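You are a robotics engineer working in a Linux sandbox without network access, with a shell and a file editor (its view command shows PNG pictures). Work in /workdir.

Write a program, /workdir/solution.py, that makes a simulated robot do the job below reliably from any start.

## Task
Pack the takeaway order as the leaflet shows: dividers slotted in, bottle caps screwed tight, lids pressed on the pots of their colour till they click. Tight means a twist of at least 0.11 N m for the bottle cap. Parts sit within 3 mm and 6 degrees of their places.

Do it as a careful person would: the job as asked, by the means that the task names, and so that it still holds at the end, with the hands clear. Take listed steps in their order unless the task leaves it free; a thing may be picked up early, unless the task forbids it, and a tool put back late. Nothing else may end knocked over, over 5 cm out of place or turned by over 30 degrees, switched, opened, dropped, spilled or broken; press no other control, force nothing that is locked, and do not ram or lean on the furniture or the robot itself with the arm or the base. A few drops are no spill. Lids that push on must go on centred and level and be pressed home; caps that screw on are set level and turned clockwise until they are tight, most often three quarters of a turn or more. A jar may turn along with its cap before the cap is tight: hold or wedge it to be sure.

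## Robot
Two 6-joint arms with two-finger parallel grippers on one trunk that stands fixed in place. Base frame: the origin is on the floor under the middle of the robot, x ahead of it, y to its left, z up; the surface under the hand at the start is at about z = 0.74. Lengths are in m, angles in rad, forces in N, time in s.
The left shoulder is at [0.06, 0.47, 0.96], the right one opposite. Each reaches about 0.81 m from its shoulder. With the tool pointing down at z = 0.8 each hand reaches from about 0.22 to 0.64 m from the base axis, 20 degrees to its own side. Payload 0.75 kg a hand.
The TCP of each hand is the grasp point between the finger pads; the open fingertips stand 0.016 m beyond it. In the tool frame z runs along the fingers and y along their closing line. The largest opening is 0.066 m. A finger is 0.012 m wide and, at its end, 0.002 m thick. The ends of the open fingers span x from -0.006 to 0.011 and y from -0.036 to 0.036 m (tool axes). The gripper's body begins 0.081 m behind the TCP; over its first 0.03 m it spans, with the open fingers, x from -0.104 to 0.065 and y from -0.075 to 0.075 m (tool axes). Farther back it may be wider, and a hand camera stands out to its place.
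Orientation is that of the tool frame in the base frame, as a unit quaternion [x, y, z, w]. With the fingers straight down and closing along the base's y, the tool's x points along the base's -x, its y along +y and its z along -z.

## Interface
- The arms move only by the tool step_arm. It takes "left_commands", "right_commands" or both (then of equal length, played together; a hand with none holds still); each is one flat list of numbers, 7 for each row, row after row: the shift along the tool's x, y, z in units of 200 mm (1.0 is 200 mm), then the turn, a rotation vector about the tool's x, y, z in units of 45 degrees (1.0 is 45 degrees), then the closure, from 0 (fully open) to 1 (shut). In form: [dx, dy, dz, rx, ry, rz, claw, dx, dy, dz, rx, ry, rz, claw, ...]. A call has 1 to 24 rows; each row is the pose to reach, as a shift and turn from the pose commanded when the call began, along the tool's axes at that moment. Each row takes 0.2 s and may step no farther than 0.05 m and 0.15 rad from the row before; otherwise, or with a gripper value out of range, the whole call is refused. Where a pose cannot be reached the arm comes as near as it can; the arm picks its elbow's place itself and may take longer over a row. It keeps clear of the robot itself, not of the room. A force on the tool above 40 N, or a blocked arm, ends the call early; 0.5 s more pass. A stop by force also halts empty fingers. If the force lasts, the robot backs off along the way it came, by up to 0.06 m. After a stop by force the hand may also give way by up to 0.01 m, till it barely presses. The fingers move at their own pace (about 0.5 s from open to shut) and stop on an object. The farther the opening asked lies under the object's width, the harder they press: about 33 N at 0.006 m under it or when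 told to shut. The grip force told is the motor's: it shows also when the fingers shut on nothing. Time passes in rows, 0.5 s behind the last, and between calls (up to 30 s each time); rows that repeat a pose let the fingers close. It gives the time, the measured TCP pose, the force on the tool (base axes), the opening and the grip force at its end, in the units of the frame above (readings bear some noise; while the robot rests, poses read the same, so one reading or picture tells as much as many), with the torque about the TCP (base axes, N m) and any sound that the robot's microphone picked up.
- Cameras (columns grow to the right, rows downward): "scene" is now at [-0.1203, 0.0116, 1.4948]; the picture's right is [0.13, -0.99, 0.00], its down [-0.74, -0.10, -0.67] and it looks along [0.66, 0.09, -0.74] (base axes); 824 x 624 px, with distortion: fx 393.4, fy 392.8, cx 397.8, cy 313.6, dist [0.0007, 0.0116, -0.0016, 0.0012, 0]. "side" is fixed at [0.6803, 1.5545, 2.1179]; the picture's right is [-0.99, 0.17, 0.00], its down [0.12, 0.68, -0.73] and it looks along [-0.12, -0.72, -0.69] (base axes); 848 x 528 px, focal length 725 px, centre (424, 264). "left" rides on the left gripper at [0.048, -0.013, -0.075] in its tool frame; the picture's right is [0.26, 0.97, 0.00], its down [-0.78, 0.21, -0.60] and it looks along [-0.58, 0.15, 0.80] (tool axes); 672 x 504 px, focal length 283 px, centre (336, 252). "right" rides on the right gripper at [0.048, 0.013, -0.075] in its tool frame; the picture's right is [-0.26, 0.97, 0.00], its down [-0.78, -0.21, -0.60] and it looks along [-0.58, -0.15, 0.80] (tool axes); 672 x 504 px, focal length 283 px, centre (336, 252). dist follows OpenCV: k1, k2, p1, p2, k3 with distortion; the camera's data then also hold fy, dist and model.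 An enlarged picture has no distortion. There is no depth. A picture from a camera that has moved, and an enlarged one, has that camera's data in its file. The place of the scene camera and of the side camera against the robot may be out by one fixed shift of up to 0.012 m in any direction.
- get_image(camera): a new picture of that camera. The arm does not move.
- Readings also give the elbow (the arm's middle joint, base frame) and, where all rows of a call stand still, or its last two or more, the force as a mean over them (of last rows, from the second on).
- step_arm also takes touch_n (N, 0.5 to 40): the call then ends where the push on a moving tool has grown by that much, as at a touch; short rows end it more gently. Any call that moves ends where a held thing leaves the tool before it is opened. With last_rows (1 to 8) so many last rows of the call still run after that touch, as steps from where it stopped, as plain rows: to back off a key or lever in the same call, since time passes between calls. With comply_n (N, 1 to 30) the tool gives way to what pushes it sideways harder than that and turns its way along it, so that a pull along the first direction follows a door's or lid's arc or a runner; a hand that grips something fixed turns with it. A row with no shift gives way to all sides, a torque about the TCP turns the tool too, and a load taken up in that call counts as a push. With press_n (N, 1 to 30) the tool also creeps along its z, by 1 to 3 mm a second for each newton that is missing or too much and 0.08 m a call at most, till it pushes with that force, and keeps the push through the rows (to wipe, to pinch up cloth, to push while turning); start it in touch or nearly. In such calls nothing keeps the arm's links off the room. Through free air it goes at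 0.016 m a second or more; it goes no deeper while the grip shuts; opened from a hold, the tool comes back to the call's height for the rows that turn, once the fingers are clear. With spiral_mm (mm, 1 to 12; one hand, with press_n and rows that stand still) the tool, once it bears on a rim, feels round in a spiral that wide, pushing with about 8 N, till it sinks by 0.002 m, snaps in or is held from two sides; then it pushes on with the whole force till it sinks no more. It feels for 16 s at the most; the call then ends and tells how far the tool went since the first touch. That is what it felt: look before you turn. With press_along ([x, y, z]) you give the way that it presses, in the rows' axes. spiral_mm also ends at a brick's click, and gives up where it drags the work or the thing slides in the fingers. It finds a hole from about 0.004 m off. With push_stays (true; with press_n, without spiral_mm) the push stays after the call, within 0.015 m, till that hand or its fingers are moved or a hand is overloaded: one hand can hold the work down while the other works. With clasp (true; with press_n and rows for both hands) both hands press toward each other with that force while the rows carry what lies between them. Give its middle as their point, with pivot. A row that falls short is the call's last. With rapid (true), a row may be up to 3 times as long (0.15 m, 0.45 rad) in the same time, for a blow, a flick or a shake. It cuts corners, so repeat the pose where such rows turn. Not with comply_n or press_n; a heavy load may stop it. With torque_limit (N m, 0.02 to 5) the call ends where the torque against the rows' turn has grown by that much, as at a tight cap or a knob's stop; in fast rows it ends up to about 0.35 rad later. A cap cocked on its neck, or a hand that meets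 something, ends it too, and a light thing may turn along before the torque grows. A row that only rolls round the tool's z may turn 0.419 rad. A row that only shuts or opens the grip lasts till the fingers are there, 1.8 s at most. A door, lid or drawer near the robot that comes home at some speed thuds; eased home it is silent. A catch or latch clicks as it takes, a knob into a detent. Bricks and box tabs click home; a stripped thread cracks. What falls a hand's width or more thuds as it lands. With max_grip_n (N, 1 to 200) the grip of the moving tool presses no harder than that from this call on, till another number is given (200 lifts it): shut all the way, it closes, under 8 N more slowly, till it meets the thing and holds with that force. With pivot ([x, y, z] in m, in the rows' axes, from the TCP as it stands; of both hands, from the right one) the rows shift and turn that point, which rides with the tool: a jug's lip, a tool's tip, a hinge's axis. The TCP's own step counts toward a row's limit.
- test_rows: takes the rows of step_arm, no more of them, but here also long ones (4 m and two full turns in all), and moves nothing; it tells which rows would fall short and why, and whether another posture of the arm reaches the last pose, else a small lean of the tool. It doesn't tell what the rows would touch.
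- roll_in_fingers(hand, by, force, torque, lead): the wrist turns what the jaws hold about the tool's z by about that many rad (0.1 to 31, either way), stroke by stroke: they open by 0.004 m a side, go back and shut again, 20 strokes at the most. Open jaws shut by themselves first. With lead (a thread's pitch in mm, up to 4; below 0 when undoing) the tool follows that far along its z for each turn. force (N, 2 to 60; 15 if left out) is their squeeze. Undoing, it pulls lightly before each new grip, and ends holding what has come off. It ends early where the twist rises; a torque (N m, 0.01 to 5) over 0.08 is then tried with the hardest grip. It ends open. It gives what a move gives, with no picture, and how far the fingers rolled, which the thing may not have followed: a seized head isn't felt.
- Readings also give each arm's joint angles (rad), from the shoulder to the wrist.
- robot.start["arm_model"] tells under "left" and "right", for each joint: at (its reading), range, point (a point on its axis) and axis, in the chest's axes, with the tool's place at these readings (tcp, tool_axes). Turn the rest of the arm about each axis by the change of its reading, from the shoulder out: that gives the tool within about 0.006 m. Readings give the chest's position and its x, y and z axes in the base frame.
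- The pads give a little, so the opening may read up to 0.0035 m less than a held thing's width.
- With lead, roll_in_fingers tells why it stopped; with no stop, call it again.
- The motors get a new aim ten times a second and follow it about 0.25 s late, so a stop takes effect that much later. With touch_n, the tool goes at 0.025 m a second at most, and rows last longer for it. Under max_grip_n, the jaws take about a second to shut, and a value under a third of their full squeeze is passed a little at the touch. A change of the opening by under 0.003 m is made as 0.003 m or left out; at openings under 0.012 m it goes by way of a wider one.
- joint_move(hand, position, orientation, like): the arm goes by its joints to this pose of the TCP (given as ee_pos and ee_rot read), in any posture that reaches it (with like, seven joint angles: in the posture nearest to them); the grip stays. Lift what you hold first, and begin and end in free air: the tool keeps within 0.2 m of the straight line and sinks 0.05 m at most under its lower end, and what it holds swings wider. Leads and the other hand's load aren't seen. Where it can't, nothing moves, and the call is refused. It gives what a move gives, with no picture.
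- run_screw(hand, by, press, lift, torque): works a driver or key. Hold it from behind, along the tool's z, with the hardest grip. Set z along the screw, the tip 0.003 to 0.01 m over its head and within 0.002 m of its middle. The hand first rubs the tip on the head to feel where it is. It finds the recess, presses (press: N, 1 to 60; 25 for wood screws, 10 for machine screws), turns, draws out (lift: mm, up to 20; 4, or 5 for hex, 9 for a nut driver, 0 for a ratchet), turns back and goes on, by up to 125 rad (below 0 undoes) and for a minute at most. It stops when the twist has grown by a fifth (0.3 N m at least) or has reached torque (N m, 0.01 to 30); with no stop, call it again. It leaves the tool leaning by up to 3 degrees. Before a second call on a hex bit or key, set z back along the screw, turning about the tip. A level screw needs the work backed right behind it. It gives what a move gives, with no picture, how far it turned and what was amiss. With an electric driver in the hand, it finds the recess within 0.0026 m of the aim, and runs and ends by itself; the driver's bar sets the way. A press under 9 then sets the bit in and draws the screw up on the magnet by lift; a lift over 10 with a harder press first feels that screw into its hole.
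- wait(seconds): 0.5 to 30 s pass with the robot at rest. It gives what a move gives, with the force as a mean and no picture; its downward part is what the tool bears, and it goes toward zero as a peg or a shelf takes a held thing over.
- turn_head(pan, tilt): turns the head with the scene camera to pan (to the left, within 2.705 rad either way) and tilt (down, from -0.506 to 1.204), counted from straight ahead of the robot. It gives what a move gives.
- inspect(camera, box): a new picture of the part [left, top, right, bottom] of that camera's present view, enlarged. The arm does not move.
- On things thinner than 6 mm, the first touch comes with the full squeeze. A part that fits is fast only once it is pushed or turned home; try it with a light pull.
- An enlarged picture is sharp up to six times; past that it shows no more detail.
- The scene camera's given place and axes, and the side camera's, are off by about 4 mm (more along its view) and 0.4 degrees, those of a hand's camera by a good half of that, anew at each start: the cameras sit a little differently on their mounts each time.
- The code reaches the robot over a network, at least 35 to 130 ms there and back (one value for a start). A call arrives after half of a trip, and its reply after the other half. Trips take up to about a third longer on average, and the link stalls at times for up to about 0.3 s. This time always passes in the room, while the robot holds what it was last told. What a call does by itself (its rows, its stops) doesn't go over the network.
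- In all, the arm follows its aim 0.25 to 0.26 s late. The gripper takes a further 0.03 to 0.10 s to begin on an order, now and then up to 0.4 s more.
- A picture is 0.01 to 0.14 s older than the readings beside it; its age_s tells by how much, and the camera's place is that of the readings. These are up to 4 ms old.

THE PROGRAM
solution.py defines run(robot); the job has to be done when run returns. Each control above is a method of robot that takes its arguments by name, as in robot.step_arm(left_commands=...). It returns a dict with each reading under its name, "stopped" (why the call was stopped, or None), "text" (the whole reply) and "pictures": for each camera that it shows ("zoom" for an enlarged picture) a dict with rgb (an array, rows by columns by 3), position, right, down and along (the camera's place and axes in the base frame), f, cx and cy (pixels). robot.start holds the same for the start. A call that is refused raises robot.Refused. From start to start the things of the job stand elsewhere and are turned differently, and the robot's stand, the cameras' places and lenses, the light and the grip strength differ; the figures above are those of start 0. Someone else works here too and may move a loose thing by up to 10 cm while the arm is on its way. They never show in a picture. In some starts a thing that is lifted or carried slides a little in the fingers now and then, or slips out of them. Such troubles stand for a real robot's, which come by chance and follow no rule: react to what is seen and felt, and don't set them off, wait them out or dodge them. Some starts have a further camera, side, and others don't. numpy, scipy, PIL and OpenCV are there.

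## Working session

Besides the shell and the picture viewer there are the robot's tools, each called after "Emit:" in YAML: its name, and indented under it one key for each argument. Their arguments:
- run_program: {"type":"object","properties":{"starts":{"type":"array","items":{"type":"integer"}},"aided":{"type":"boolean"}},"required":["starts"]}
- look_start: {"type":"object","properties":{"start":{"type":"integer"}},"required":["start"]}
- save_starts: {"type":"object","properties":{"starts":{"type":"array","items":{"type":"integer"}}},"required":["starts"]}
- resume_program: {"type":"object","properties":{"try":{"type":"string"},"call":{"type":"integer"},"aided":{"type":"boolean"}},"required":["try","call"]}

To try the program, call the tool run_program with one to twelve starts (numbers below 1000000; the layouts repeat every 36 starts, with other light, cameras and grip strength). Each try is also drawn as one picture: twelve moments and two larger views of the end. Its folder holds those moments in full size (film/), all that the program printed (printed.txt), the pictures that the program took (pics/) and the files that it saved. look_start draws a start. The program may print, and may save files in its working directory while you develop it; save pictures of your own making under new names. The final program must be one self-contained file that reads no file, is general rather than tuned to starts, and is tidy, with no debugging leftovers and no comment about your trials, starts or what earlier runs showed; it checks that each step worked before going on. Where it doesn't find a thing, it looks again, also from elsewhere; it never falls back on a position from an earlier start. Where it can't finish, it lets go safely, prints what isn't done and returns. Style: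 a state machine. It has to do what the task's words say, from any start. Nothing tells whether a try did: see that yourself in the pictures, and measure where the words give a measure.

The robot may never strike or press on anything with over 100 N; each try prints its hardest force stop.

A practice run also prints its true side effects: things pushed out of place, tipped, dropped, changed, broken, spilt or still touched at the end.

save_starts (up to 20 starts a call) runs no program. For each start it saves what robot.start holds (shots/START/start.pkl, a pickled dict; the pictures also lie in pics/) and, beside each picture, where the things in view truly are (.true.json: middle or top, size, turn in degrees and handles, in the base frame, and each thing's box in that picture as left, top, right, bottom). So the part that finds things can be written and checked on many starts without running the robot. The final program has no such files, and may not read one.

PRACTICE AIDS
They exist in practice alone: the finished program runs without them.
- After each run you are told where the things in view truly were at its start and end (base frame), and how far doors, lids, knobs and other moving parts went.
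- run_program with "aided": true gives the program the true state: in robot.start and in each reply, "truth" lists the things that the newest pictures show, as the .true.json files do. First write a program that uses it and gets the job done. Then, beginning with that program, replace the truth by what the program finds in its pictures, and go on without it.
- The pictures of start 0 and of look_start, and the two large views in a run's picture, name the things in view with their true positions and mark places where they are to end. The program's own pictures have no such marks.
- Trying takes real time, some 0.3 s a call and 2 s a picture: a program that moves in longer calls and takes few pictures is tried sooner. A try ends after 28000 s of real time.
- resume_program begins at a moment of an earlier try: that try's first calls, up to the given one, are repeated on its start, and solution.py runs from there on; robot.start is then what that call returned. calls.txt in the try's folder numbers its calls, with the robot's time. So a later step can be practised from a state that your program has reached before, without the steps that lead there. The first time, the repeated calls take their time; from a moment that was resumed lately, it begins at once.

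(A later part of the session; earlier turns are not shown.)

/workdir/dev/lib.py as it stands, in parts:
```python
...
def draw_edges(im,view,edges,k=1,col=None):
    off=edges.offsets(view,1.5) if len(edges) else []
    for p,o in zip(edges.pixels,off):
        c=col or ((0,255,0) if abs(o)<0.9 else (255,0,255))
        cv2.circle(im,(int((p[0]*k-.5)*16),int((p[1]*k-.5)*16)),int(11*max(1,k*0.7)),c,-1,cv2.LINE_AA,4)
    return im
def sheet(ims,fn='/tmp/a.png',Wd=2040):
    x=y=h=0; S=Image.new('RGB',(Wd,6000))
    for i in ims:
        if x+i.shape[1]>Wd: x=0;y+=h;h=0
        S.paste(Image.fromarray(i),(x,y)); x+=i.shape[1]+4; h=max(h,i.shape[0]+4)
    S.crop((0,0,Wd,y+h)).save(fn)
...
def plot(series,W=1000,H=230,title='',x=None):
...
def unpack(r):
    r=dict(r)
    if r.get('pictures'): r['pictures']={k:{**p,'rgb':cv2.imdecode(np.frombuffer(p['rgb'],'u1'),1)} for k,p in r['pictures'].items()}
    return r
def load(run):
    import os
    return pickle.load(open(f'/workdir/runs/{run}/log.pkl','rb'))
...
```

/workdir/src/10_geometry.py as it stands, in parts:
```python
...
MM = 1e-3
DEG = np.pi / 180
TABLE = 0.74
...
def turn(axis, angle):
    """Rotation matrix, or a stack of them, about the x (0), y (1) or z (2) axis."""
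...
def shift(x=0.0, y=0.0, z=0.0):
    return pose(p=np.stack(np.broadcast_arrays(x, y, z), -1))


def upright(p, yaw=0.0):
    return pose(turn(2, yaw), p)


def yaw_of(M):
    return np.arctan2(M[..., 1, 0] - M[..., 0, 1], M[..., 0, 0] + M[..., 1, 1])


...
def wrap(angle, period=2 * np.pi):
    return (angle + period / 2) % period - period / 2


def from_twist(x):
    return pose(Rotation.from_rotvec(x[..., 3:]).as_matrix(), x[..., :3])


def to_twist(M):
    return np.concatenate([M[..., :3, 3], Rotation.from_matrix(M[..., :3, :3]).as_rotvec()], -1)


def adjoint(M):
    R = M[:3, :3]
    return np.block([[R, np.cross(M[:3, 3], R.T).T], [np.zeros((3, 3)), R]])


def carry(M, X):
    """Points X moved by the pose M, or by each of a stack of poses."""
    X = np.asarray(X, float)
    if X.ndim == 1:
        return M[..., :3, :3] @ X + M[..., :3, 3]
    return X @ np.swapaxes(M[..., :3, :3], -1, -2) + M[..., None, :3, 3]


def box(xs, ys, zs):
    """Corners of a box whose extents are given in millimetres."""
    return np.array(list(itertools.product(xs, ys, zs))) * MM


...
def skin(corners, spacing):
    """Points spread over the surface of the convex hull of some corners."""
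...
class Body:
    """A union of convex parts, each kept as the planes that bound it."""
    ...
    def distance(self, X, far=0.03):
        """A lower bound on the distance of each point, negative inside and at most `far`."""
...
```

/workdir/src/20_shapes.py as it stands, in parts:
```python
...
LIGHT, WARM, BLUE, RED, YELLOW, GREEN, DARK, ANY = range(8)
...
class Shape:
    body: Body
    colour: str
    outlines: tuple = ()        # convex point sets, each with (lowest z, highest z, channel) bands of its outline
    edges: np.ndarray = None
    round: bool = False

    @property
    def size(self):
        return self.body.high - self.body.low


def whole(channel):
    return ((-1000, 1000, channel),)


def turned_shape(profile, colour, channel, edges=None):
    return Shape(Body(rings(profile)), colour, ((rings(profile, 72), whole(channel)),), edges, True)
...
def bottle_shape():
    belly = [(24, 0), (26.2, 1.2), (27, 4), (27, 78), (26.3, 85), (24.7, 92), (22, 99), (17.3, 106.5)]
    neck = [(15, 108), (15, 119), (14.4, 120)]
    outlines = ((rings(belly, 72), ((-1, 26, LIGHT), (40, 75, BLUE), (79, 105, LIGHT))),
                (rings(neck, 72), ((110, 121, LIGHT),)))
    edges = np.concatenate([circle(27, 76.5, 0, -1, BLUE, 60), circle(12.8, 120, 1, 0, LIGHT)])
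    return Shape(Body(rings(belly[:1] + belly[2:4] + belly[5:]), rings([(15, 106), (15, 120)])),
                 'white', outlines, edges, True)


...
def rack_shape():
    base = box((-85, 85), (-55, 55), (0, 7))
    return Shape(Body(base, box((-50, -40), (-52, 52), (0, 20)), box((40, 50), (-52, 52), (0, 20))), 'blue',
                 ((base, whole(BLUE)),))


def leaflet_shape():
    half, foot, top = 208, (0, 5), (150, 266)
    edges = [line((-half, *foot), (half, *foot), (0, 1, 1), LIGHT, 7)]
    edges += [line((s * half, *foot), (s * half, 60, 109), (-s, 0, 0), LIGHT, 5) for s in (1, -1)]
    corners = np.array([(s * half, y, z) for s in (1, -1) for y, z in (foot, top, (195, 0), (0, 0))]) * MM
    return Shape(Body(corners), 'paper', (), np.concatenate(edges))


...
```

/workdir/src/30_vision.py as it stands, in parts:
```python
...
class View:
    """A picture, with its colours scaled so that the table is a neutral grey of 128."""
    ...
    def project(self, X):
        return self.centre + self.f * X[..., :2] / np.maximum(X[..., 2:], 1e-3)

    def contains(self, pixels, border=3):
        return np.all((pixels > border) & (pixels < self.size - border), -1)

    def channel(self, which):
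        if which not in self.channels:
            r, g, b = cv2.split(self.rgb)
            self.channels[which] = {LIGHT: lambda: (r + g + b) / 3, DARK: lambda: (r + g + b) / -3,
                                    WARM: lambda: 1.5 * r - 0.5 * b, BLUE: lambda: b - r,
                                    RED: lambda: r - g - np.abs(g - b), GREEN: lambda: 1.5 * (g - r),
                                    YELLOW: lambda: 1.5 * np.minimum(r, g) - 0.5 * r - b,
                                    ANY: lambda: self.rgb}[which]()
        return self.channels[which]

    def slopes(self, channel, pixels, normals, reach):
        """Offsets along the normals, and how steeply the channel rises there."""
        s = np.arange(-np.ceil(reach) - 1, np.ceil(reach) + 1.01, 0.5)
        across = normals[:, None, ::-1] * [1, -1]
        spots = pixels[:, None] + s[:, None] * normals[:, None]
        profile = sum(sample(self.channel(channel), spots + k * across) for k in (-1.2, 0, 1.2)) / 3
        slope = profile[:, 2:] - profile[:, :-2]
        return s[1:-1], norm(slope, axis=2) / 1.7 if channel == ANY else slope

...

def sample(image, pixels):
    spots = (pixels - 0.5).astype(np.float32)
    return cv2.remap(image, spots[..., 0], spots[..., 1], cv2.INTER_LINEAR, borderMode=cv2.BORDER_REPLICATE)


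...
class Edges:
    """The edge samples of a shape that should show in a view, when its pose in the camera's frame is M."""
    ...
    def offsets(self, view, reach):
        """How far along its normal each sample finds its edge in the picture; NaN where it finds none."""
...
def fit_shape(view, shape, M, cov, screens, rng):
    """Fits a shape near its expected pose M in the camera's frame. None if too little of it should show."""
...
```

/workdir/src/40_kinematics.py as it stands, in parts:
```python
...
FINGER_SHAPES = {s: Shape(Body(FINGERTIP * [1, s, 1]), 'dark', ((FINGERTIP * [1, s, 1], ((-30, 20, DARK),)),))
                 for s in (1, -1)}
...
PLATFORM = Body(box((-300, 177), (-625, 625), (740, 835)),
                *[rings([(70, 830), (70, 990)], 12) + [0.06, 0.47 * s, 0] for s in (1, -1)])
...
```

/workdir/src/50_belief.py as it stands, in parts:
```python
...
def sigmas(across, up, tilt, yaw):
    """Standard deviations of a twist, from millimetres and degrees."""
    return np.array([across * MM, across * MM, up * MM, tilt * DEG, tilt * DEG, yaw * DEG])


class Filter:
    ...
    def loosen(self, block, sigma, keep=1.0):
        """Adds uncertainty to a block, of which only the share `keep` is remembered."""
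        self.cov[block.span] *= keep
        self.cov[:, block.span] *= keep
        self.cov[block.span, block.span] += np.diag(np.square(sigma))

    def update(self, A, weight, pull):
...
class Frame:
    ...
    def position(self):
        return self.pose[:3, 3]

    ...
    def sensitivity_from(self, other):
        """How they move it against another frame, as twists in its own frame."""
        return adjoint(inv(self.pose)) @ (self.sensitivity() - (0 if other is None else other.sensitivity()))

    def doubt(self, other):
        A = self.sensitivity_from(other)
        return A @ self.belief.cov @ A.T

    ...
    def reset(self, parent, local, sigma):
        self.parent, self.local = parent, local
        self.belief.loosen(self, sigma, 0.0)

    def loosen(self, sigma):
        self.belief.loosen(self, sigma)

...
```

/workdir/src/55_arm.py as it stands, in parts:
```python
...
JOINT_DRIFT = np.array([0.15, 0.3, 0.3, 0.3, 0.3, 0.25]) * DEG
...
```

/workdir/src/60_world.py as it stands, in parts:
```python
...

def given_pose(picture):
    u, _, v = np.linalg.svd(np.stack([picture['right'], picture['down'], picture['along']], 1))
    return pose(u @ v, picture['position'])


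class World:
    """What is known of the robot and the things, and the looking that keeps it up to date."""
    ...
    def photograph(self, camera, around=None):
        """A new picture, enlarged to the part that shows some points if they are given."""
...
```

View /tmp/a.png

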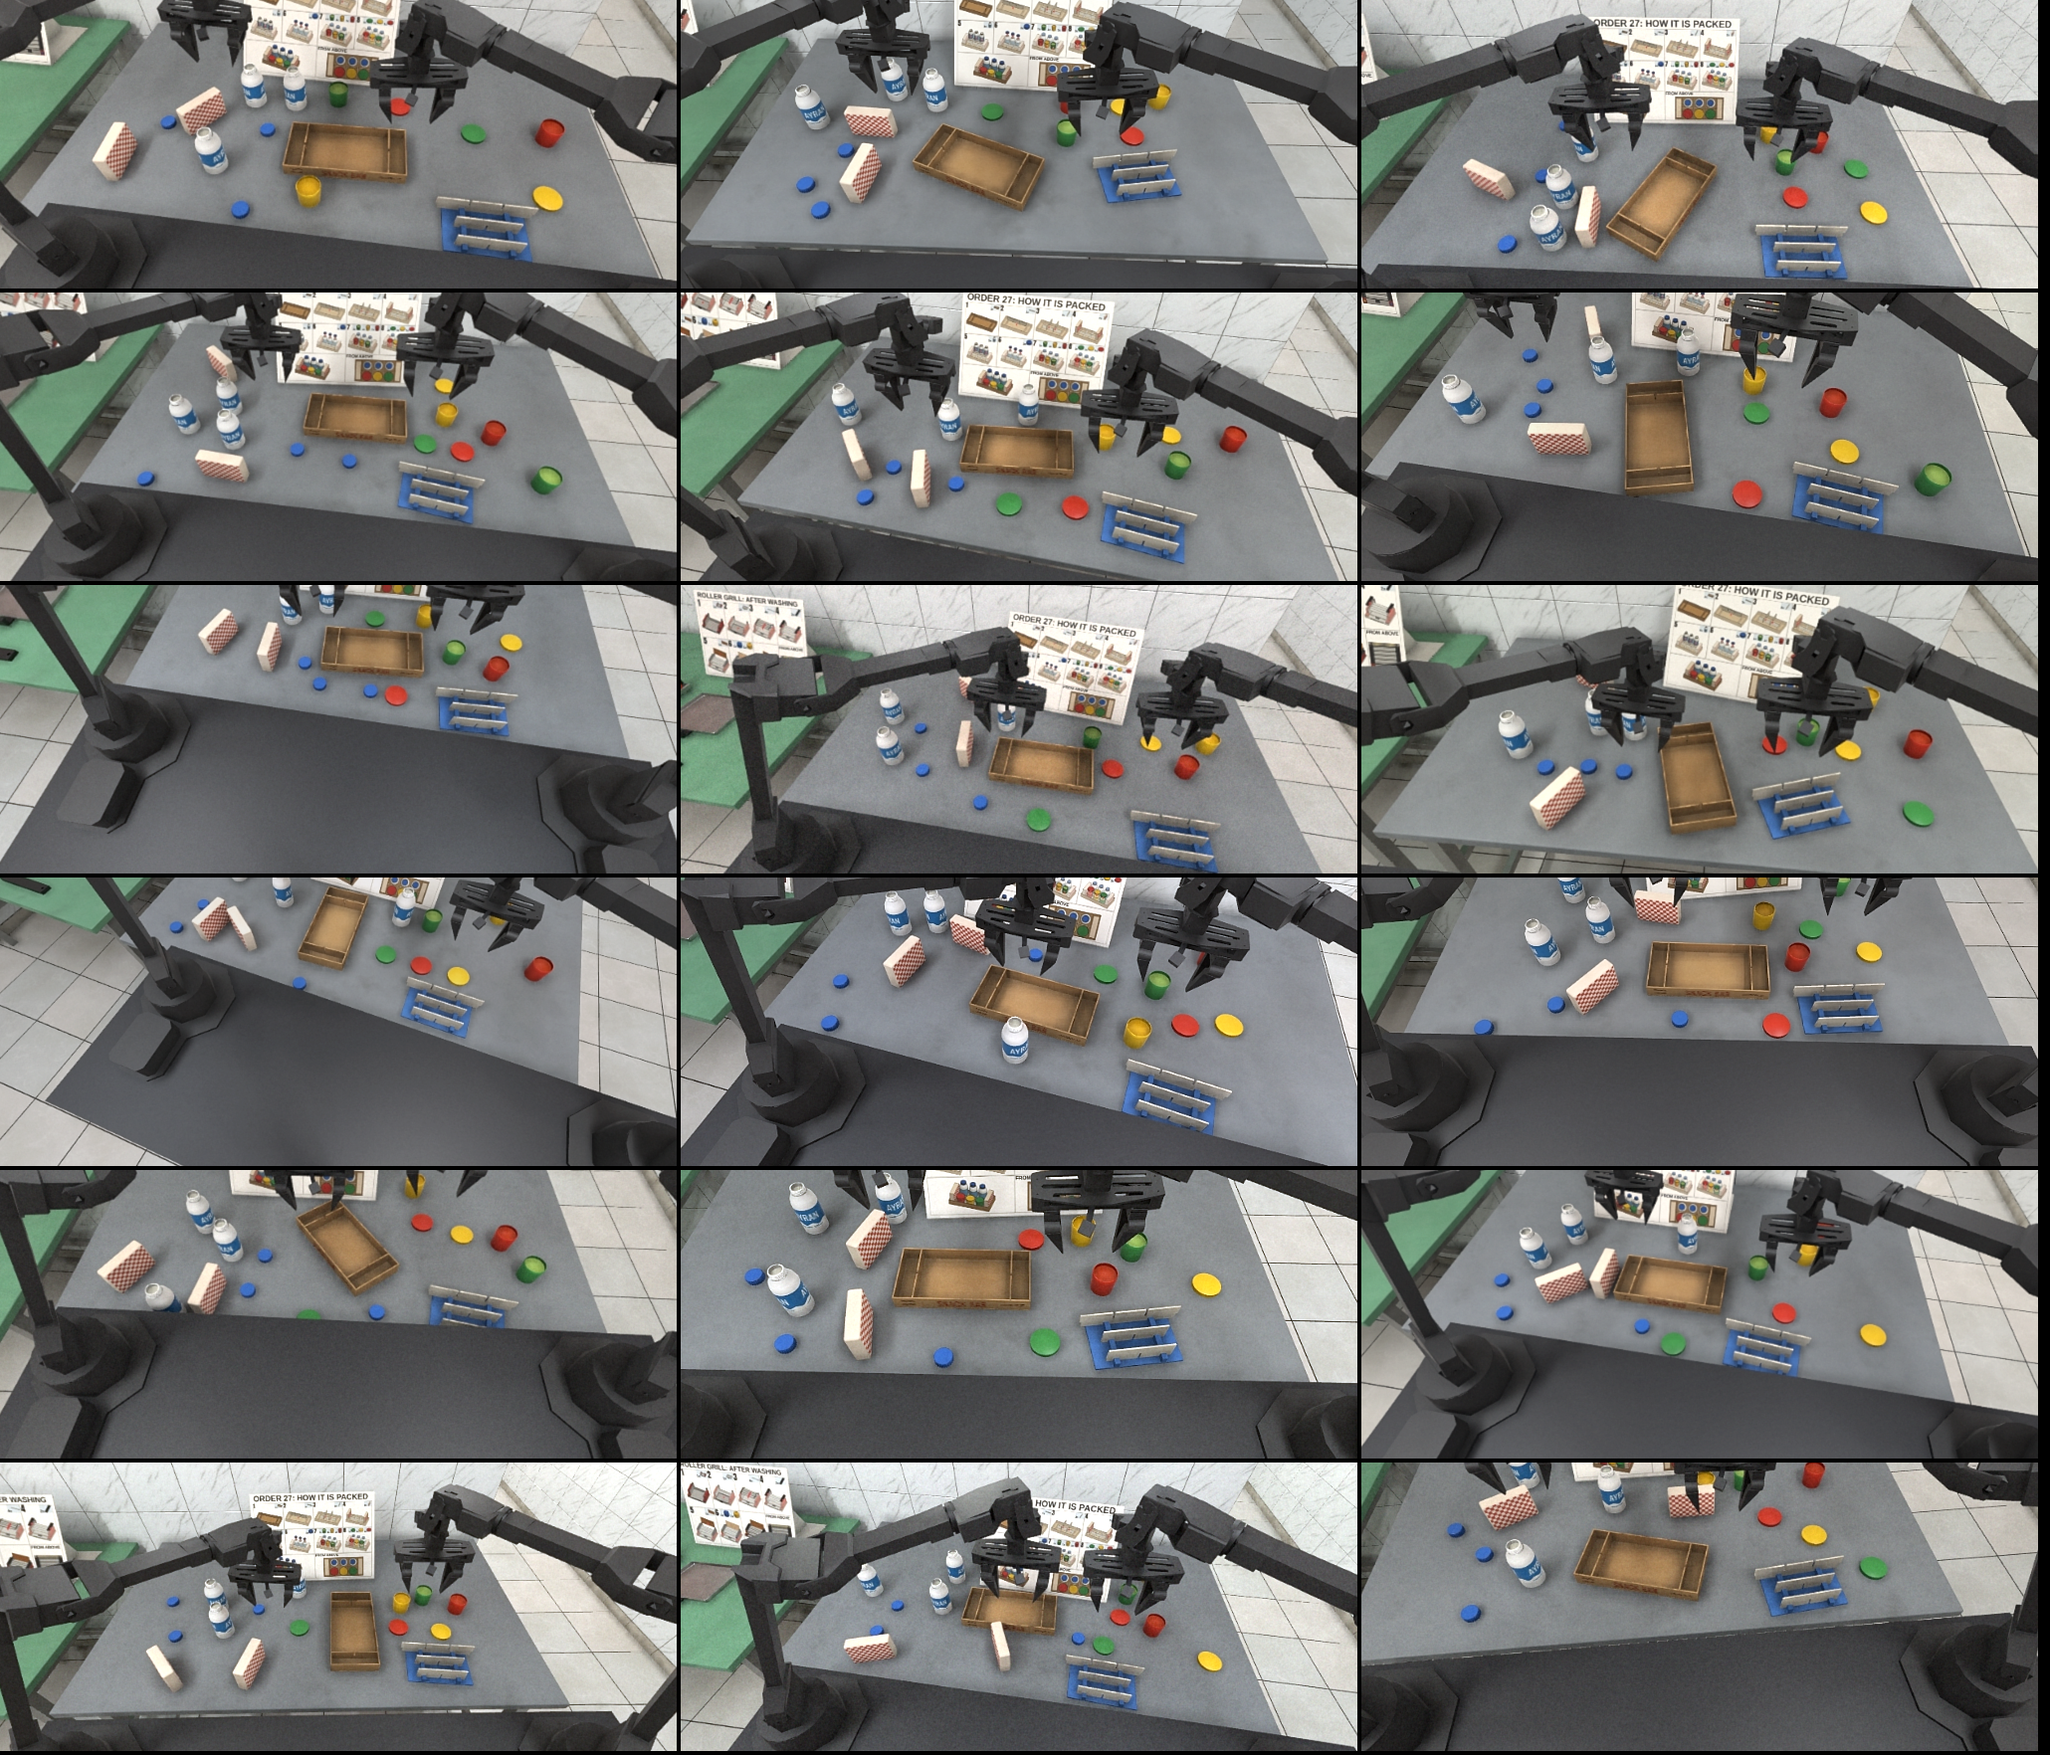

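```bash
cd /workdir && python3 - <<'E'
p='src/20_shapes.py'; s=open(p).read()
s=s.replace('''    round: bool = False

    @property
    def size(self):
        return self.body.high - self.body.low
''','''    round: bool = False
    probes: np.ndarray = None   # points that show the shape's colour from wherever they are seen
    halo: np.ndarray = None     # points beside it that don't

    def __post_init__(self):
        self.size = self.body.high - self.body.low
        if self.probes is None:
            shell = skin(self.body.corners, self.body.radius / 2.2)
            inwards = self.body.middle - shell
            self.probes = shell + 3.5 * MM * inwards / norm(inwards, axis=1)[:, None]
''')
s=s.replace('''    return Shape(Body(base, box((-50, -40), (-52, 52), (0, 20)), box((40, 50), (-52, 52), (0, 20))), 'blue',
                 ((base, whole(BLUE)),))''','''    body = Body(base, box((-50, -40), (-52, 52), (0, 20)), box((40, 50), (-52, 52), (0, 20)))
    return Shape(body, 'rack', ((base, whole(BLUE)),), probes=box(range(-81, 82, 27), range(-51, 52, 17), [5]))''')
s=s.replace('''    return Shape(Body(corners), 'paper', (), np.concatenate(edges))''','''    across = np.linspace(5 - half, half - 5, 16)
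    probes = np.concatenate([box(across, [y], [z]) for y, z in ((4, 12), (20, 40), (40, 75))])
    halo = np.concatenate([box(across, [-8], [0]), box((-half - 8, half + 8), (0, 10, 20, 30), [15])])
    return Shape(Body(corners), 'paper', (), np.concatenate(edges), probes=probes, halo=halo)''')
s=s.replace("""'white', outlines, edges, True)""","""'bottle', outlines, edges, True)""")
s+='''# Colours against which a shape's edges can't be told.
ALIKE = {'card': ('toast',), 'board': ('toast', 'bottle', 'paper'), 'toast': ('toast', 'paper', 'yellow', 'red'),
         'bottle': ('bottle', 'toast', 'paper', 'board'), 'paper': (), 'rack': (), 'blue': ('blue', 'rack', 'paper'),
         'red': ('red', 'paper'), 'yellow': ('yellow', 'paper'), 'green': ('green', 'paper'), 'dark': ('dark',)}
'''
open(p,'w').write(s)

p='src/30_vision.py'; s=open(p).read()
s=s.replace('''    def slopes(self''','''    def shows(self, colour, scale):
        """Where the picture has a colour; `scale` is roughly how many pixels a metre covers."""
        rgb = cv2.GaussianBlur(self.rgb, (0, 0), 4 * MM * scale) if colour == 'toast' else self.rgb
        r, g, b = cv2.split(rgb / (rgb.max(2, keepdims=True) + 10))
        light, blue = rgb.max(2), b - r > 0.3
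        if colour in ('bottle', 'rack'):
            near_blue = cv2.distanceTransform(np.uint8(~blue), cv2.DIST_L2, 3) < 60 * MM * scale
            return near_blue & (blue | (light > 150) & (np.abs(r - b) < 0.3))
        return {'blue': blue,
                'red': (r - g > 0.42) & (np.abs(g - b) < 0.22),
                'yellow': (g - b > 0.42) & (r > g),
                'green': (g - r > 0.1) & (g - b > 0.15),
                'card': (r - g > 0.1) & (r - g < 0.5) & (g - b > 0.1) & (g - b < 0.45),
                'toast': (r - g > 0.04) & (r - g < 0.5) & (g - b < 0.14) & (light > 130),
                'paper': (light > 165) | (np.maximum(np.abs(r - g), np.abs(g - b)) > 0.15)}[colour]

    def covered(self, bodies, margin):
        """The pixels that some bodies, each with its pose in the camera's frame, take up."""
        mask = np.zeros(self.size[::-1], np.uint8)
        for body, M in bodies:
            for part in body.parts:
                seen = clip_to_front(carry(M, part))
                if len(seen):
                    outline = cv2.convexHull(np.clip(self.project(seen), -3e4, 3e4).astype(np.int32))
                    cv2.fillConvexPoly(mask, outline, 1)
        return cv2.dilate(mask, np.ones((2 * margin + 1,) * 2, np.uint8)) > 0

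    def slopes(self''')
s=s.replace('''def sample(image''','''def clip_to_front(X, near=15 * MM):
    """Points that span the part of a convex set that lies in front of a camera."""
    front, back = X[X[:, 2] >= near], X[X[:, 2] < near]
    a, b = front[:, None], back[None]
    cuts = a + (b - a) * (near - a[..., 2:]) / (b[..., 2:] - a[..., 2:])
    return np.concatenate([front, cuts.reshape(-1, 3)])


def sample(image''')
s+='''

def colour_match(view, shape, poses, verdict):
    """For poses in the camera's frame, the shares of a shape's probes that speak for and against it."""
    def read(points):
        seen = carry(poses, points)
        pixels = view.project(seen)
        x, y = np.moveaxis(np.clip(pixels, 0, view.size - 1).astype(int), -1, 0)
        return verdict[y, x] * (view.contains(pixels, 0) & (seen[..., 2] > 0))

    votes = read(shape.probes)
    against = (votes < 0).mean(-1) + (0 if shape.halo is None else (read(shape.halo) > 0).mean(-1))
    return (votes > 0).mean(-1), against
'''
open(p,'w').write(s)

p='src/60_world.py'; s=open(p).read()
s=s.replace('''def given_pose(picture):''','''ON_TABLE = sigmas(7, 0.4, 0.3, 6)
RACK_SLOTS = [shift(0, y, 7 * MM) for y in (-0.04, 0.0, 0.04)]
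TABLE_LOW, TABLE_HIGH = np.array([0.17, -0.62]), np.array([0.86, 0.85])


def given_pose(picture):''')
s+='''
    def bodies(self, but=None):
        """Everything that is known to stand in the way of a view, with its pose and its colour."""
        robot = [(PLATFORM, np.eye(4))] + [part for arm in self.arms for part in arm.bodies()]
        return ([(body, M, 'dark') for body, M in robot]
                + [(t.shape.body, t.pose, t.shape.colour) for t in self.things if t.known and t is not but])

    def screens(self, camera, shape, M, but):
        """The bodies that may hide a shape at the pose M, or blend with it."""
        C = camera.pose
        ray = carry(M, shape.body.middle) - C[:3, 3]
        wide = np.arcsin(min(1, (shape.body.radius + 0.03) / norm(ray)))
        screens = []
        for body, B, colour in self.bodies(but):
            other = carry(B, body.middle) - C[:3, 3]
            apart = np.arctan2(norm(np.cross(ray, other)), ray @ other)
            if norm(other) < body.radius or apart < wide + np.arcsin(body.radius / norm(other)):
                screens.append((body, inv(B) @ C, colour in ALIKE[shape.colour]))
        return screens

    def table_grey(self, camera, picture):
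        view, C = View(picture, np.full(3, 128.0)), camera.pose
        pixels = np.stack(np.meshgrid(*[np.arange(8, n - 8, 12) for n in view.size]), -1).reshape(-1, 2)
        rays = np.c_[(pixels - view.centre) / view.f, np.ones(len(pixels))] @ C[:3, :3].T
        spots = C[:2, 3] + rays[:, :2] * (TABLE - C[2, 3]) / np.minimum(rays[:, 2:], -1e-3)
        free = ~view.covered([(body, inv(C) @ B) for body, B, _ in self.bodies()], 6)[pixels[:, 1], pixels[:, 0]]
        colours = view.rgb[pixels[:, 1], pixels[:, 0]]
        tint = np.abs(colours / (colours.mean(1, keepdims=True) + 1) - camera.grey / camera.grey.mean()).max(1)
        bare = free & (tint < 0.14) & np.all((spots > [0.27, -0.4]) & (spots < [0.8, 0.62]), 1)
        if bare.sum() > 40:
            camera.grey = np.median(colours[bare], 0)
        return camera.grey

    def absorb(self, A, fit, distance):
        """Puts a fit into the filter, but trusts it no further than the shapes and the lens are known."""
        floor = np.diag(sigmas(0.15 + 0.3 * distance, 0.3 + 0.3 * distance, 0.25, 0.1) ** 2)
        damping = inv(np.eye(6) + fit.weight @ floor)
        self.belief.update(A, damping @ fit.weight, damping @ fit.pull)

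    def measure(self, view, camera, thing):
        """Fits a thing near where it is expected. The fit counts only if most of its edges show."""
        M = inv(camera.pose) @ thing.pose
        screens = self.screens(camera, thing.shape, thing.pose, thing)
        fit = fit_shape(view, thing.shape, M, thing.doubt(camera), screens, self.rng)
        if fit and fit.good:
            self.absorb(thing.sensitivity_from(camera), fit, norm(M[:3, 3]))
        return fit

    def measure_fingers(self, view, arm):
        for s, shape in FINGER_SHAPES.items():
            M = inv(arm.camera.local) @ shift(y=s * arm.opening / 2)
            A = np.zeros((6, len(self.belief.cov)))
            A[:, arm.camera.span] = -adjoint(inv(M))
            fit = fit_shape(view, shape, M, A @ self.belief.cov @ A.T, [], self.rng)
            if fit and fit.good:
                self.absorb(A, fit, 0.0)

    def look(self, camera, around=None):
        """Takes a picture, brings every thing in it up to date and searches it for those that are missing."""
        picture = self.photograph(camera, around)
        view = View(picture, self.table_grey(camera, picture))
        arm = camera.parent
        if arm and around is None and not arm.held:
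            self.measure_fingers(view, arm)
        for thing in self.things:
            thing.fit = self.measure(view, camera, thing) if thing.known else None
        for thing in self.things:
            if thing.fit and thing.fit.absent and thing.parent is None:
                thing.known = False
        for thing in self.things:
            if not thing.known and thing.slot is None:
                self.search(view, camera, thing)
        return view

    def search(self, view, camera, thing):
        if 'divider' in thing.kind:
            return self.search_rack(view, camera, thing)
        to_camera = inv(camera.pose)
        scale = view.f / norm(carry(to_camera, [*np.clip(camera.position[:2], 0.45, 0.45), TABLE]))
        verdict = np.where(view.shows(thing.shape.colour, scale), 1, -1).astype(np.int8)
        verdict[view.covered([(body, to_camera @ B) for body, B, _ in self.bodies()], 2)] = 0
        tried = []
        for M in self.proposals(view, to_camera, thing, verdict):
            if all(norm((M - other)[:3, 3]) > 0.02 or abs(wrap(yaw_of(M) - yaw_of(other), np.pi)) > 0.3 for other in tried):
                tried.append(M)
                thing.reset(None, M, ON_TABLE)
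                screens = self.screens(camera, thing.shape, M, thing)
                fit = fit_shape(view, thing.shape, to_camera @ M, thing.doubt(camera), screens, self.rng)
                if fit and fit.good and fit.matched >= 20:
                    speaks_for, against = colour_match(view, thing.shape, to_camera @ M @ from_twist(fit.twist), verdict)
                    if against < 0.3 * speaks_for:
                        self.absorb(thing.sensitivity_from(camera), fit, norm((to_camera @ M)[:3, 3]))
                        thing.known, thing.fit = True, fit
                        return
            if len(tried) == 5:
                return

    def proposals(self, view, to_camera, thing, verdict):
        """Poses on the table at which the picture has a thing's colour, the likeliest first."""
        shape = thing.shape
        step = np.clip(shape.body.radius / 8, 5 * MM, 10 * MM)
        x, y = np.meshgrid(*[np.arange(a, b, step) for a, b in zip(TABLE_LOW, TABLE_HIGH)])
        spots = np.c_[x.ravel(), y.ravel(), np.full(x.size, TABLE)]
        facing = -np.pi / 2 if thing.kind == 'leaflet' else 0.0
        seen = carry(to_camera, spots + turn(2, facing) @ shape.probes.mean(0))
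        pixels = view.project(seen)
        size = int(np.clip(view.f * shape.size[:2].min() / 2 / np.median(norm(seen, axis=1)), 3, 99))
        density = cv2.blur(np.float32(verdict > 0), (size, size))
        spots = spots[view.contains(pixels, 0) & (seen[:, 2] > 0.03) & (sample(density, pixels[None])[0] > 0.2)]
        for other in self.things:
            if other.known:
                spots = spots[other.shape.body.distance(carry(inv(other.pose), spots + [0, 0, 2 * MM])) > 0.01]
        yaws = [0.0] if shape.round else facing + np.arange(-24, 25, 4) * DEG if facing else np.arange(-90, 90, 9) * DEG
        poses = upright(spots[:, None], np.array(yaws)).reshape(-1, 4, 4)
        merit = []
        for part in np.array_split(poses, 1 + len(poses) // 4000):
            speaks_for, against = colour_match(view, shape, to_camera @ part, verdict)
            merit.append(np.where((speaks_for > 0.3) & (against < 0.5 * speaks_for), speaks_for - against, 0))
        merit = np.concatenate(merit)
        order = np.argsort(-merit)[:1500]
        return poses[order[merit[order] > 0]]

    def search_rack(self, view, camera, divider):
        """Looks for a divider in the rack's free slots; the long one is told by fitting best."""
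        rack = self.things[2]
        if not rack.known or divider.kind == 'short divider' and not self.things[3].known:
            return
        fits = []
        for slot in RACK_SLOTS:
            if all(norm((t.local - slot)[:3, 3]) > 0.02 for t in self.things if t.known and t.parent is rack):
                divider.reset(rack, slot, sigmas(1.5, 0.5, 1, 0.7))
                screens = self.screens(camera, divider.shape, divider.pose, divider)
                M = inv(camera.pose) @ divider.pose
                fit = fit_shape(view, divider.shape, M, divider.doubt(camera), screens, self.rng)
                fits += [(fit, slot)] if fit and fit.good else []
        if fits:
            divider.reset(rack, max(fits, key=lambda pair: pair[0].share)[1], sigmas(1.5, 0.5, 1, 0.7))
            divider.known = True
            divider.fit = self.measure(view, camera, divider)
'''
open(p,'w').write(s)
p='src/30_vision.py'; s=open(p).read()
s=s.replace('''    @property
    def merit(self):''','''    @property
    def good(self):
        return self.share > 0.55 and self.matched >= 12 and self.surprise < 30

    @property
    def absent(self):
        return self.share < 0.35 and self.expected >= 30

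    @property
    def merit(self):''')
open(p,'w').write(s)
E
cat >> dev/lib.py <<'E'
KIND={'takeaway carrier':'carrier','ayran bottle':'bottle','relish pot':'red pot','mustard pot':'yellow pot','herb dip pot':'green pot','wrapped toast':'toast','bottle cap':'cap','red pot lid':'red lid','green pot lid':'green lid','yellow pot lid':'yellow lid'}
class Replay:
    """Feeds logged pictures to a World."""
    def __init__(s,run):
        s.L=load(run)['log']; s.start=unpack(s.L[0][2]); s.w=World(s); s.w.photograph=lambda c,a=None: s.pic; s.i=0
    def steps(s):
        for s.i,(m,k,r) in enumerate(s.L):
            if s.i==0: continue
            if 'left_ee_pos' in r: s.w.read(r)
            if m in('inspect','get_image'):
                s.pic=list(unpack(r)['pictures'].values())[0]; s.truth=r.get('truth')
                yield (s.w.scene if k['camera']=='scene' else s.w.arms[k['camera']=='right'].camera),(None if m=='get_image' else 1)
def overlay(w,cam,view,pic,k=1):
    im=cv2.resize(pic['rgb'],None,fx=k,fy=k,interpolation=cv2.INTER_CUBIC) if k!=1 else pic['rgb'].copy()
    for t in w.things:
        if t.known:
            e=Edges(view,t.shape,inv(cam.pose)@t.pose,w.screens(cam,t.shape,t.pose,t)); draw_edges(im,view,e,k)
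    return im
def vs_truth(w,truth):
    out=[]
    for t in truth:
        kind=KIND.get(t['name'],t['name']); c=[x for x in w.things if x.kind==kind and x.known]
        if not c: out.append((kind,None)); continue
        d=[carry(x.pose,[0,0,x.shape.size[2]/2])-t['centre'] for x in c]; j=int(np.argmin([norm(e) for e in d]))
        out.append((kind,np.r_[d[j]*1000,0 if c[j].shape.round else wrap(yaw_of(c[j].pose)-t['yaw']*DEG,np.pi)/DEG]))
    return out
E
cat > /tmp/t1.py <<'E'
exec(open('/workdir/dev/lib.py').read())
R=Replay(sys.argv[1]); w=R.w; ims=[]
for cam,around in R.steps():
    t0=time.time(); v=w.look(cam,around)
    print(R.i,cam.name,'%.1fs'%(time.time()-t0),cam.grey.round(),' '.join('%s:%d/%d%s'%(t.kind[:3]+t.kind[-1],t.fit.matched,t.fit.expected,'' if t.fit.good else '!') for t in w.things if t.fit),'MISSING',[t.kind for t in w.things if not t.known][:5])
    ims.append(overlay(w,cam,v,R.pic))
sheet(ims[:4],Wd=1660)
sheet(ims[4:],'/tmp/b.png')
for k,d in vs_truth(w,R.start['truth']): print(k,None if d is None else d.round(1),end='; ')
E
python3 /tmp/t1.py 006_start1
```

```text
Traceback (most recent call last):
  File "/tmp/t1.py", line 4, in <module>
    t0=time.time(); v=w.look(cam,around)
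                      ~~~~~~^^^^^^^^^^^^
  File "/workdir/src/60_world.py", line 123, in look
    self.search(view, camera, thing)
    ~~~~~~~~~~~^^^^^^^^^^^^^^^^^^^^^
  File "/workdir/src/60_world.py", line 134, in search
    for M in self.proposals(view, to_camera, thing, verdict):
             ~~~~~~~~~~~~~~^^^^^^^^^^^^^^^^^^^^^^^^^^^^^^^^^
  File "/workdir/src/60_world.py", line 160, in proposals
    spots = spots[view.contains(pixels, 0) & (seen[:, 2] > 0.03) & (sample(density, pixels[None])[0] > 0.2)]
                                                                    ~~~~~~^^^^^^^^^^^^^^^^^^^^^^^
  File "/workdir/src/30_vision.py", line 92, in sample
    return cv2.remap(image, spots[..., 0], spots[..., 1], cv2.INTER_LINEAR, borderMode=cv2.BORDER_REPLICATE)
           ~~~~~~~~~^^^^^^^^^^^^^^^^^^^^^^^^^^^^^^^^^^^^^^^^^^^^^^^^^^^^^^^^^^^^^^^^^^^^^^^^^^^^^^^^^^^^^^^^
cv2.error: OpenCV(4.12.0) /io/opencv/modules/imgproc/src/imgwarp.cpp:1713: error: (-215:Assertion failed) dst.cols < SHRT_MAX && dst.rows < SHRT_MAX && src.cols < SHRT_MAX && src.rows < SHRT_MAX in function 'remap'
```

```bash
cd /workdir && python3 - <<'E'
p='src/60_world.py'; s=open(p).read()
s=s.replace('''        pixels = view.project(seen)
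        size = int(''','''        size = int(''').replace('''        spots = spots[view.contains(pixels, 0) & (seen[:, 2] > 0.03) & (sample(density, pixels[None])[0] > 0.2)]''','''        spots = spots[view.look_up(density, seen) > 0.2]''')
open(p,'w').write(s)
p='src/30_vision.py'; s=open(p).read()
s=s.replace('''    def channel(self, which):''','''    def look_up(self, image, X):
        """An image's values where points in the camera's frame show; zero for those out of view."""
        pixels = self.project(X)
        x, y = np.moveaxis(np.clip(pixels, 0, self.size - 1).astype(int), -1, 0)
        return image[y, x] * (self.contains(pixels, 0) & (X[..., 2] > 0.01))

    def channel(self, which):''')
a=s.index('    def read(points):')
s=s[:a]+'''    votes = view.look_up(verdict, carry(poses, shape.probes))
    spills = 0 if shape.halo is None else (view.look_up(verdict, carry(poses, shape.halo)) > 0).mean(-1)
    return (votes > 0).mean(-1), (votes < 0).mean(-1) + spills
'''
open(p,'w').write(s)
E
python3 /tmp/t1.py 006_start1
```

```text
3 scene 2.9s [113. 109. 106.] redt:50/66 yelt:51/67 gret:53/70 redd:54/58 yeld:50/53 toat:49/76 MISSING ['carrier', 'leaflet', 'rack', 'long divider', 'short divider']
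4 scene 1.5s [114. 110. 107.] carr:280/280 leat:99/100 bote:147/153 bote:145/153 redt:48/62 gret:50/67 redd:51/55 yeld:45/50 gred:45/51 toat:52/87 toat:120/127 capp:40/40 capp:34/34 MISSING ['rack', 'long divider', 'short divider', 'short divider', 'bottle']
5 scene 0.3s [117. 113. 109.] carr:102/102 bote:136/156 bote:148/158 bote:138/166 toat:124/129 capp:41/41 capp:48/48 capp:46/46 MISSING ['rack', 'long divider', 'short divider', 'short divider']
6 scene 0.2s [122. 119. 115.] carr:275/280 leat:98/100 bote:107/114 bote:105/114 bote:112/119 redt:19/19 yelt:27/28 gret:26/29 redd:24/24 yeld:23/24 gred:23/24 toat:54/55 capp:24/24 capp:20/24 capp:24/24 MISSING ['rack', 'long divider', 'short divider', 'short divider']
7 left 0.4s [139. 139. 137.] carr:243/280 leat:49/52 bote:80/130 bote:39/49 bote:65/87 redt:17/18 yelt:18/24 gret:23/24 redd:23/24 yeld:24/24 gred:16/24 toat:92/93 capp:36/36 MISSING ['rack', 'long divider', 'short divider', 'short divider']
8 left 0.4s [128. 127. 126.] carr:278/280 leat:36/37 rack:81/111 lonr:108/139 shor:92/109 shor:90/110 bote:23/25 redt:24/36 gret:51/67 redd:40/41 gred:56/59 toat:71/76 MISSING []
13 left 1.0s [151. 151. 149.] carr:131/187 leat:45/77 bote:0/119! bote:5/35! redt:0/36! gred:31/38 toat:57/101 capp:48/49 MISSING ['bottle', 'bottle', 'red pot']
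18 left 0.7s [151. 152. 150.] bote:51/80 toat:82/130 capp:38/52 MISSING ['bottle', 'bottle', 'red pot']
23 left 0.4s [140. 140. 139.] carr:75/167! rack:24/51! lonr:20/57! shor:88/111 shor:91/113 gred:53/59 MISSING ['bottle', 'bottle', 'red pot']
25 right 0.9s [142. 140. 139.] carr:233/276 leat:97/105 rack:71/73 lonr:144/155 shor:103/113 shor:101/113 bote:24/106! redt:21/22 yelt:44/50 gret:28/32 redd:34/35 yeld:31/32 gred:0/24! toat:10/23! capp:0/24! capp:15/24 capp:0/24! MISSING ['bottle', 'bottle', 'bottle']
26 right 0.7s [134. 132. 131.] carr:197/272 leat:26/26 lonr:63/66 shor:53/55 shor:36/36 gret:80/120 gred:64/65 toat:22/51! capp:27/35 capp:38/38 capp:8/35! MISSING ['bottle', 'bottle', 'bottle', 'cap']
31 right 0.8s [149. 147. 147.] leat:38/97! rack:42/92! lonr:77/128 shor:53/92 shor:52/94 redt:25/33 gret:45/58 redd:44/49 yeld:37/39 gred:0/35! MISSING ['bottle', 'bottle', 'bottle', 'green lid', 'cap']
36 right 0.3s [130. 127. 126.] leat:12/13 yelt:8/59! redd:53/55 yeld:61/64 MISSING ['bottle', 'bottle', 'bottle', 'yellow pot', 'green lid']
41 right 0.5s [140. 138. 138.] carr:44/118! rack:16/30! lonr:24/35 shor:7/20! shor:15/18 redt:25/28! gret:51/80! capp:0/24! capp:0/24! capp:23/24 MISSING ['bottle', 'bottle', 'bottle', 'yellow pot', 'green lid']
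carrier [20.7  0.9  0.6 -0.5]; long divider [21.4 -1.4 -1.3  0. ]; short divider [21.4 -1.6 -1.  -0.1]; short divider [-18.6  -7.6  -1.   -0.1]; bottle None; bottle None; bottle None; red pot [24.9 42.6 -0.1  0. ]; yellow pot None; green pot [19.  40.1 -0.   0. ]; toast [  9.4 -37.6   0.2  -0.2]; toast [165.4 -14.6   0.2 -86.2]; cap [22.5  2.1  0.5  0. ]; cap [20.9  3.1  0.3  0. ]; cap [-43.1 -54.9   0.3   0. ]; red lid [19.7 35.8 -0.2  0. ]; 
```

View /tmp/a.png

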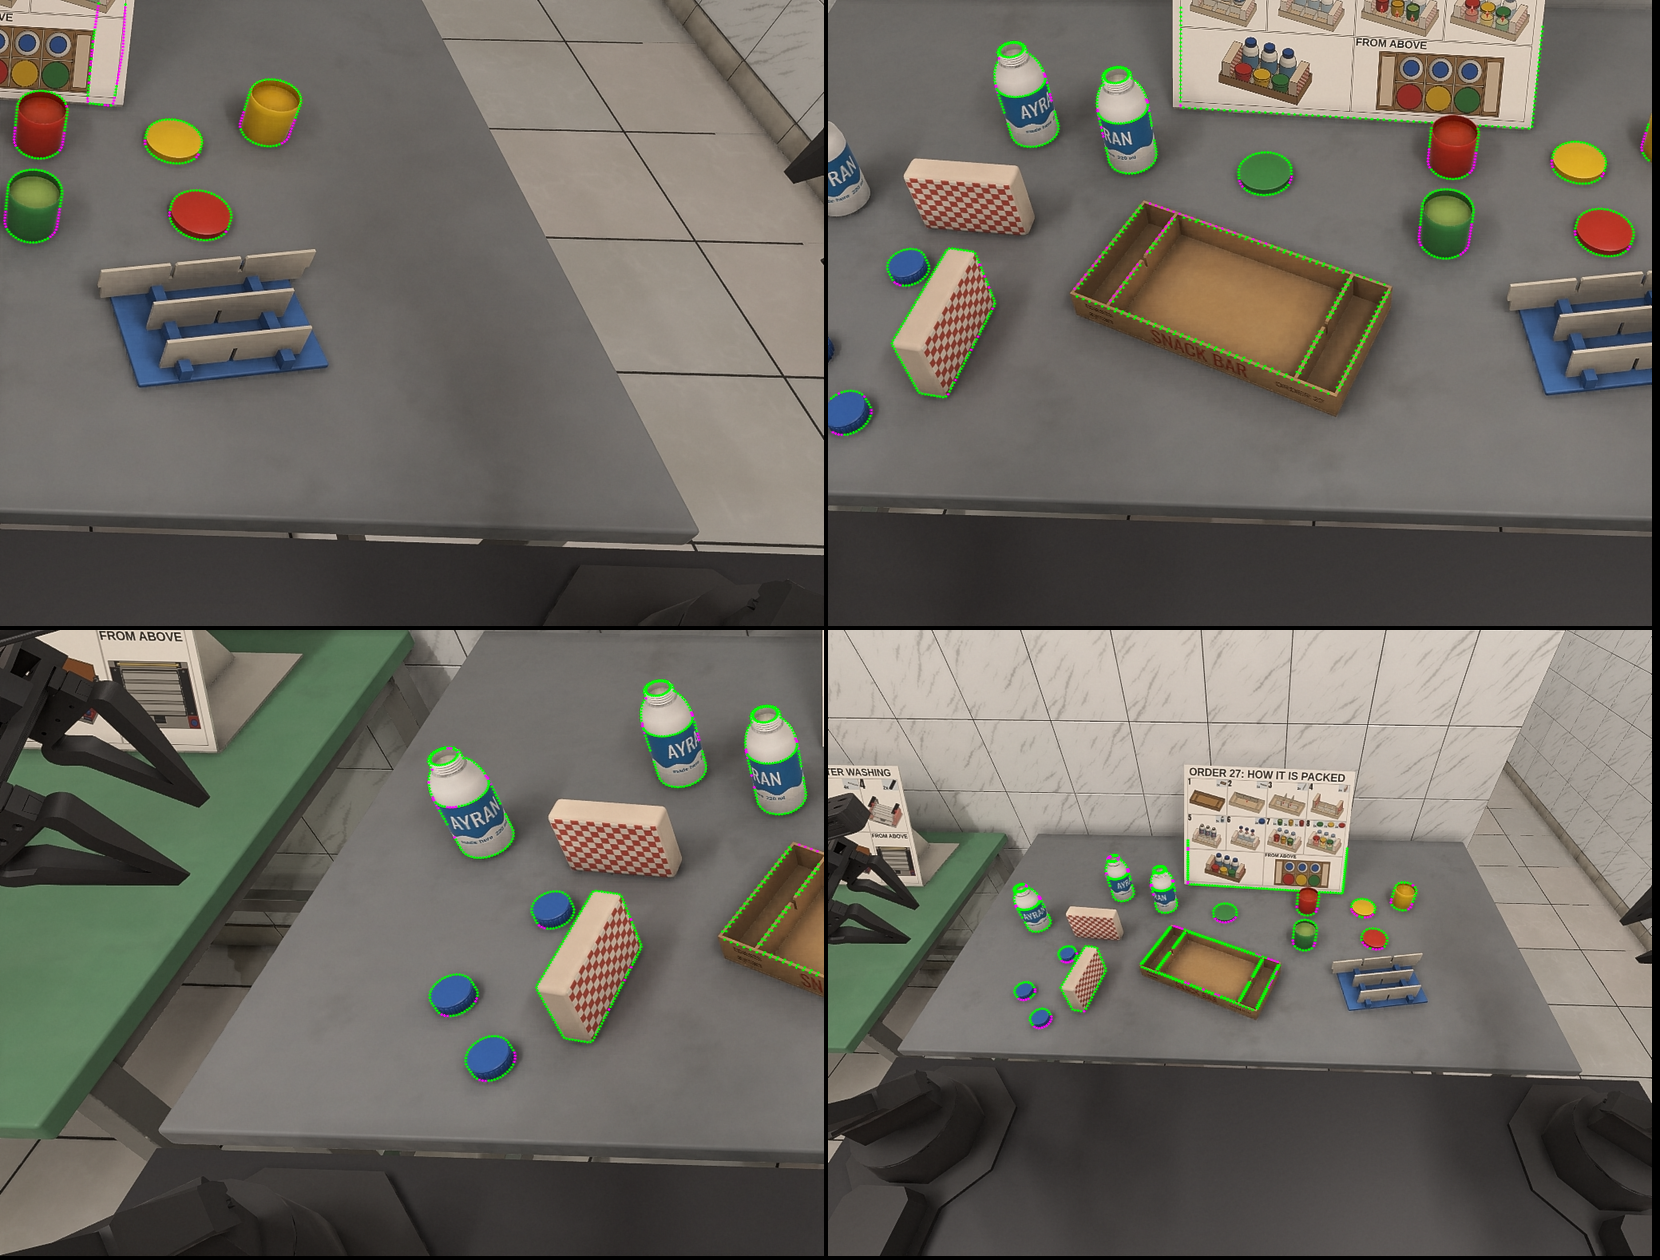

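```bash
cd /workdir && cat >> dev/lib.py <<'E'
def seed(w,truth,sig=0.4):
    for t in truth:
        kind=KIND.get(t['name'],t['name']); x=[x for x in w.things if x.kind==kind and not x.known][0]
        x.reset(None,upright([*t['centre'][:2],t['foot_top_z'][0]],0 if x.shape.round else t['yaw']*DEG),sigmas(sig,0.5 if 'div' in kind else 0.1,1 if 'div' in kind else 0.1,0.3)); x.known=True
E
cat > /tmp/t2.py <<'E'
exec(open('/workdir/dev/lib.py').read())
import collections
D=collections.defaultdict(list)
for run in sys.argv[1:]:
    R=Replay(run); w=R.w; seed(w,R.start['truth']); w.search=lambda *a:None
    for cam,around in R.steps():
        if cam.parent: w.belief.loosen(cam.parent.drift,JOINT_DRIFT*2)
        kn=[t.known for t in w.things]
        v=w.look(cam,around)
        for t,k in zip(w.things,kn): t.known=k
        print(R.i,cam.name,' '.join('%s:%d/%d%s'%(t.kind[:3]+t.kind[-1],t.fit.matched,t.fit.expected,'' if t.fit.good else '!') for t in w.things if t.fit and t.fit.share<.7))
        for t in w.things:
            if t.known:
                M=inv(cam.pose)@t.pose; e=Edges(v,t.shape,M,w.screens(cam,t.shape,t.pose,t))
                if len(e)<10: continue
                o=e.offsets(v,2.5); mmpx=carry(M,e.points)[:,2]/v.f*1000
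                eye=inv(M)[:3,3]; d=eye-e.points; d/=norm(d,axis=1)[:,None]
                D[t.kind.split()[-1] if 'div' not in t.kind else t.kind].append(np.c_[e.points*1000,-o*mmpx,mmpx,e.channels,d,np.full(len(e),cam.parent is None)])
    print([ (a.name,(a.bias.value/DEG).round(1)) for a in w.arms], to_twist(inv(given_pose(R.start['pictures']['scene']))@w.scene.local)*1000)
pickle.dump({k:np.concatenate(v) for k,v in D.items()},open('/tmp/res.pkl','wb'))
E
python3 /tmp/t2.py 006_start0 006_start1 006_start2 006_start3 | cut -c1-200
cat > /tmp/t3.py <<'E'
exec(open('/workdir/dev/lib.py').read())
D=pickle.load(open('/tmp/res.pkl','rb')); ims=[]
for k in ['pot','lid','cap','bottle','toast']:
    a=D[k]; a=a[np.isfinite(a[:,3])&(a[:,4]<1.1)]; a=a[np.abs(a[:,3])<2.5]
    ims.append(plot([a[:,3]],x=a[:,2]+np.random.rand(len(a))*.5,title=k,W=1000,H=300))
sheet(ims)
E
python3 /tmp/t3.py
```

```text
3 scene 
4 scene 
5 scene yelt:12/24!
6 scene 
7 left 
8 left 
13 left 
18 left 
23 left 
25 right bote:51/102! bote:54/96 bote:47/71 toat:21/33 capp:8/17!
26 right yelt:67/103
31 right 
36 right 
41 right 
[('left', array([0., 0., 0., 0., 0., 0.])), ('right', array([ 0. ,  0.5, -0.5,  0.3,  0.9, -4.6]))] [-1.5871 14.5522 -0.1213  2.2908 -1.3509  2.1349]
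3 scene 
4 scene 
5 scene 
6 scene 
7 left bote:83/131
8 left 
13 left bote:101/146
18 left 
23 left 
25 right bote:50/83 bote:62/100 capp:10/17! capp:15/24
26 right gret:83/121 toat:89/130
31 right 
36 right 
41 right redt:20/29 gret:53/81
[('left', array([ 0.1,  1.1, -1.1,  0. ,  2.1, -0.3])), ('right', array([ 0.4,  0.7, -0.9, -0.7,  1.6, -1.4]))] [-0.3057  7.428  -5.7265 -8.6908 -0.9343  0.2042]
3 scene gret:50/73
4 scene 
5 scene 
6 scene 
7 left redd:14/24
8 left bote:113/164
13 left bote:111/170
18 left 
23 left 
25 right 
26 right 
31 right gret:38/60
36 right 
41 right yelt:15/26 gret:78/116
[('left', array([-1.7, -0.1,  0. ,  3.6, -0.1,  0.4])), ('right', array([-1.4, -0.1, -0. ,  2.4, -0.2,  0.2]))] [ 0.5049 -2.8879  8.7006 -3.7193  1.0235 -3.7394]
3 scene 
4 scene 
5 scene 
6 scene capp:14/24
7 left lonr:24/43 bote:95/136 bote:94/140 capp:15/24 capp:15/24
8 left redt:23/34 yelt:28/43 capp:38/60
13 left bote:67/140!
18 left bote:95/142 bote:65/94
23 left redd:17/27 capp:33/48 capp:21/32
25 right bote:42/84!
26 right yelt:14/35! toat:20/45!
31 right redt:47/69
36 right 
41 right bote:64/94 toat:33/49
[('left', array([ 0.1, -1.1,  1. , -0.1, -2.2,  1.5])), ('right', array([-0.4, -0. ,  0. ,  0.7,  0.2,  0.4]))] [ 6.1364  3.5574  1.2128 -2.8815 -7.8647 -2.4562]
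```

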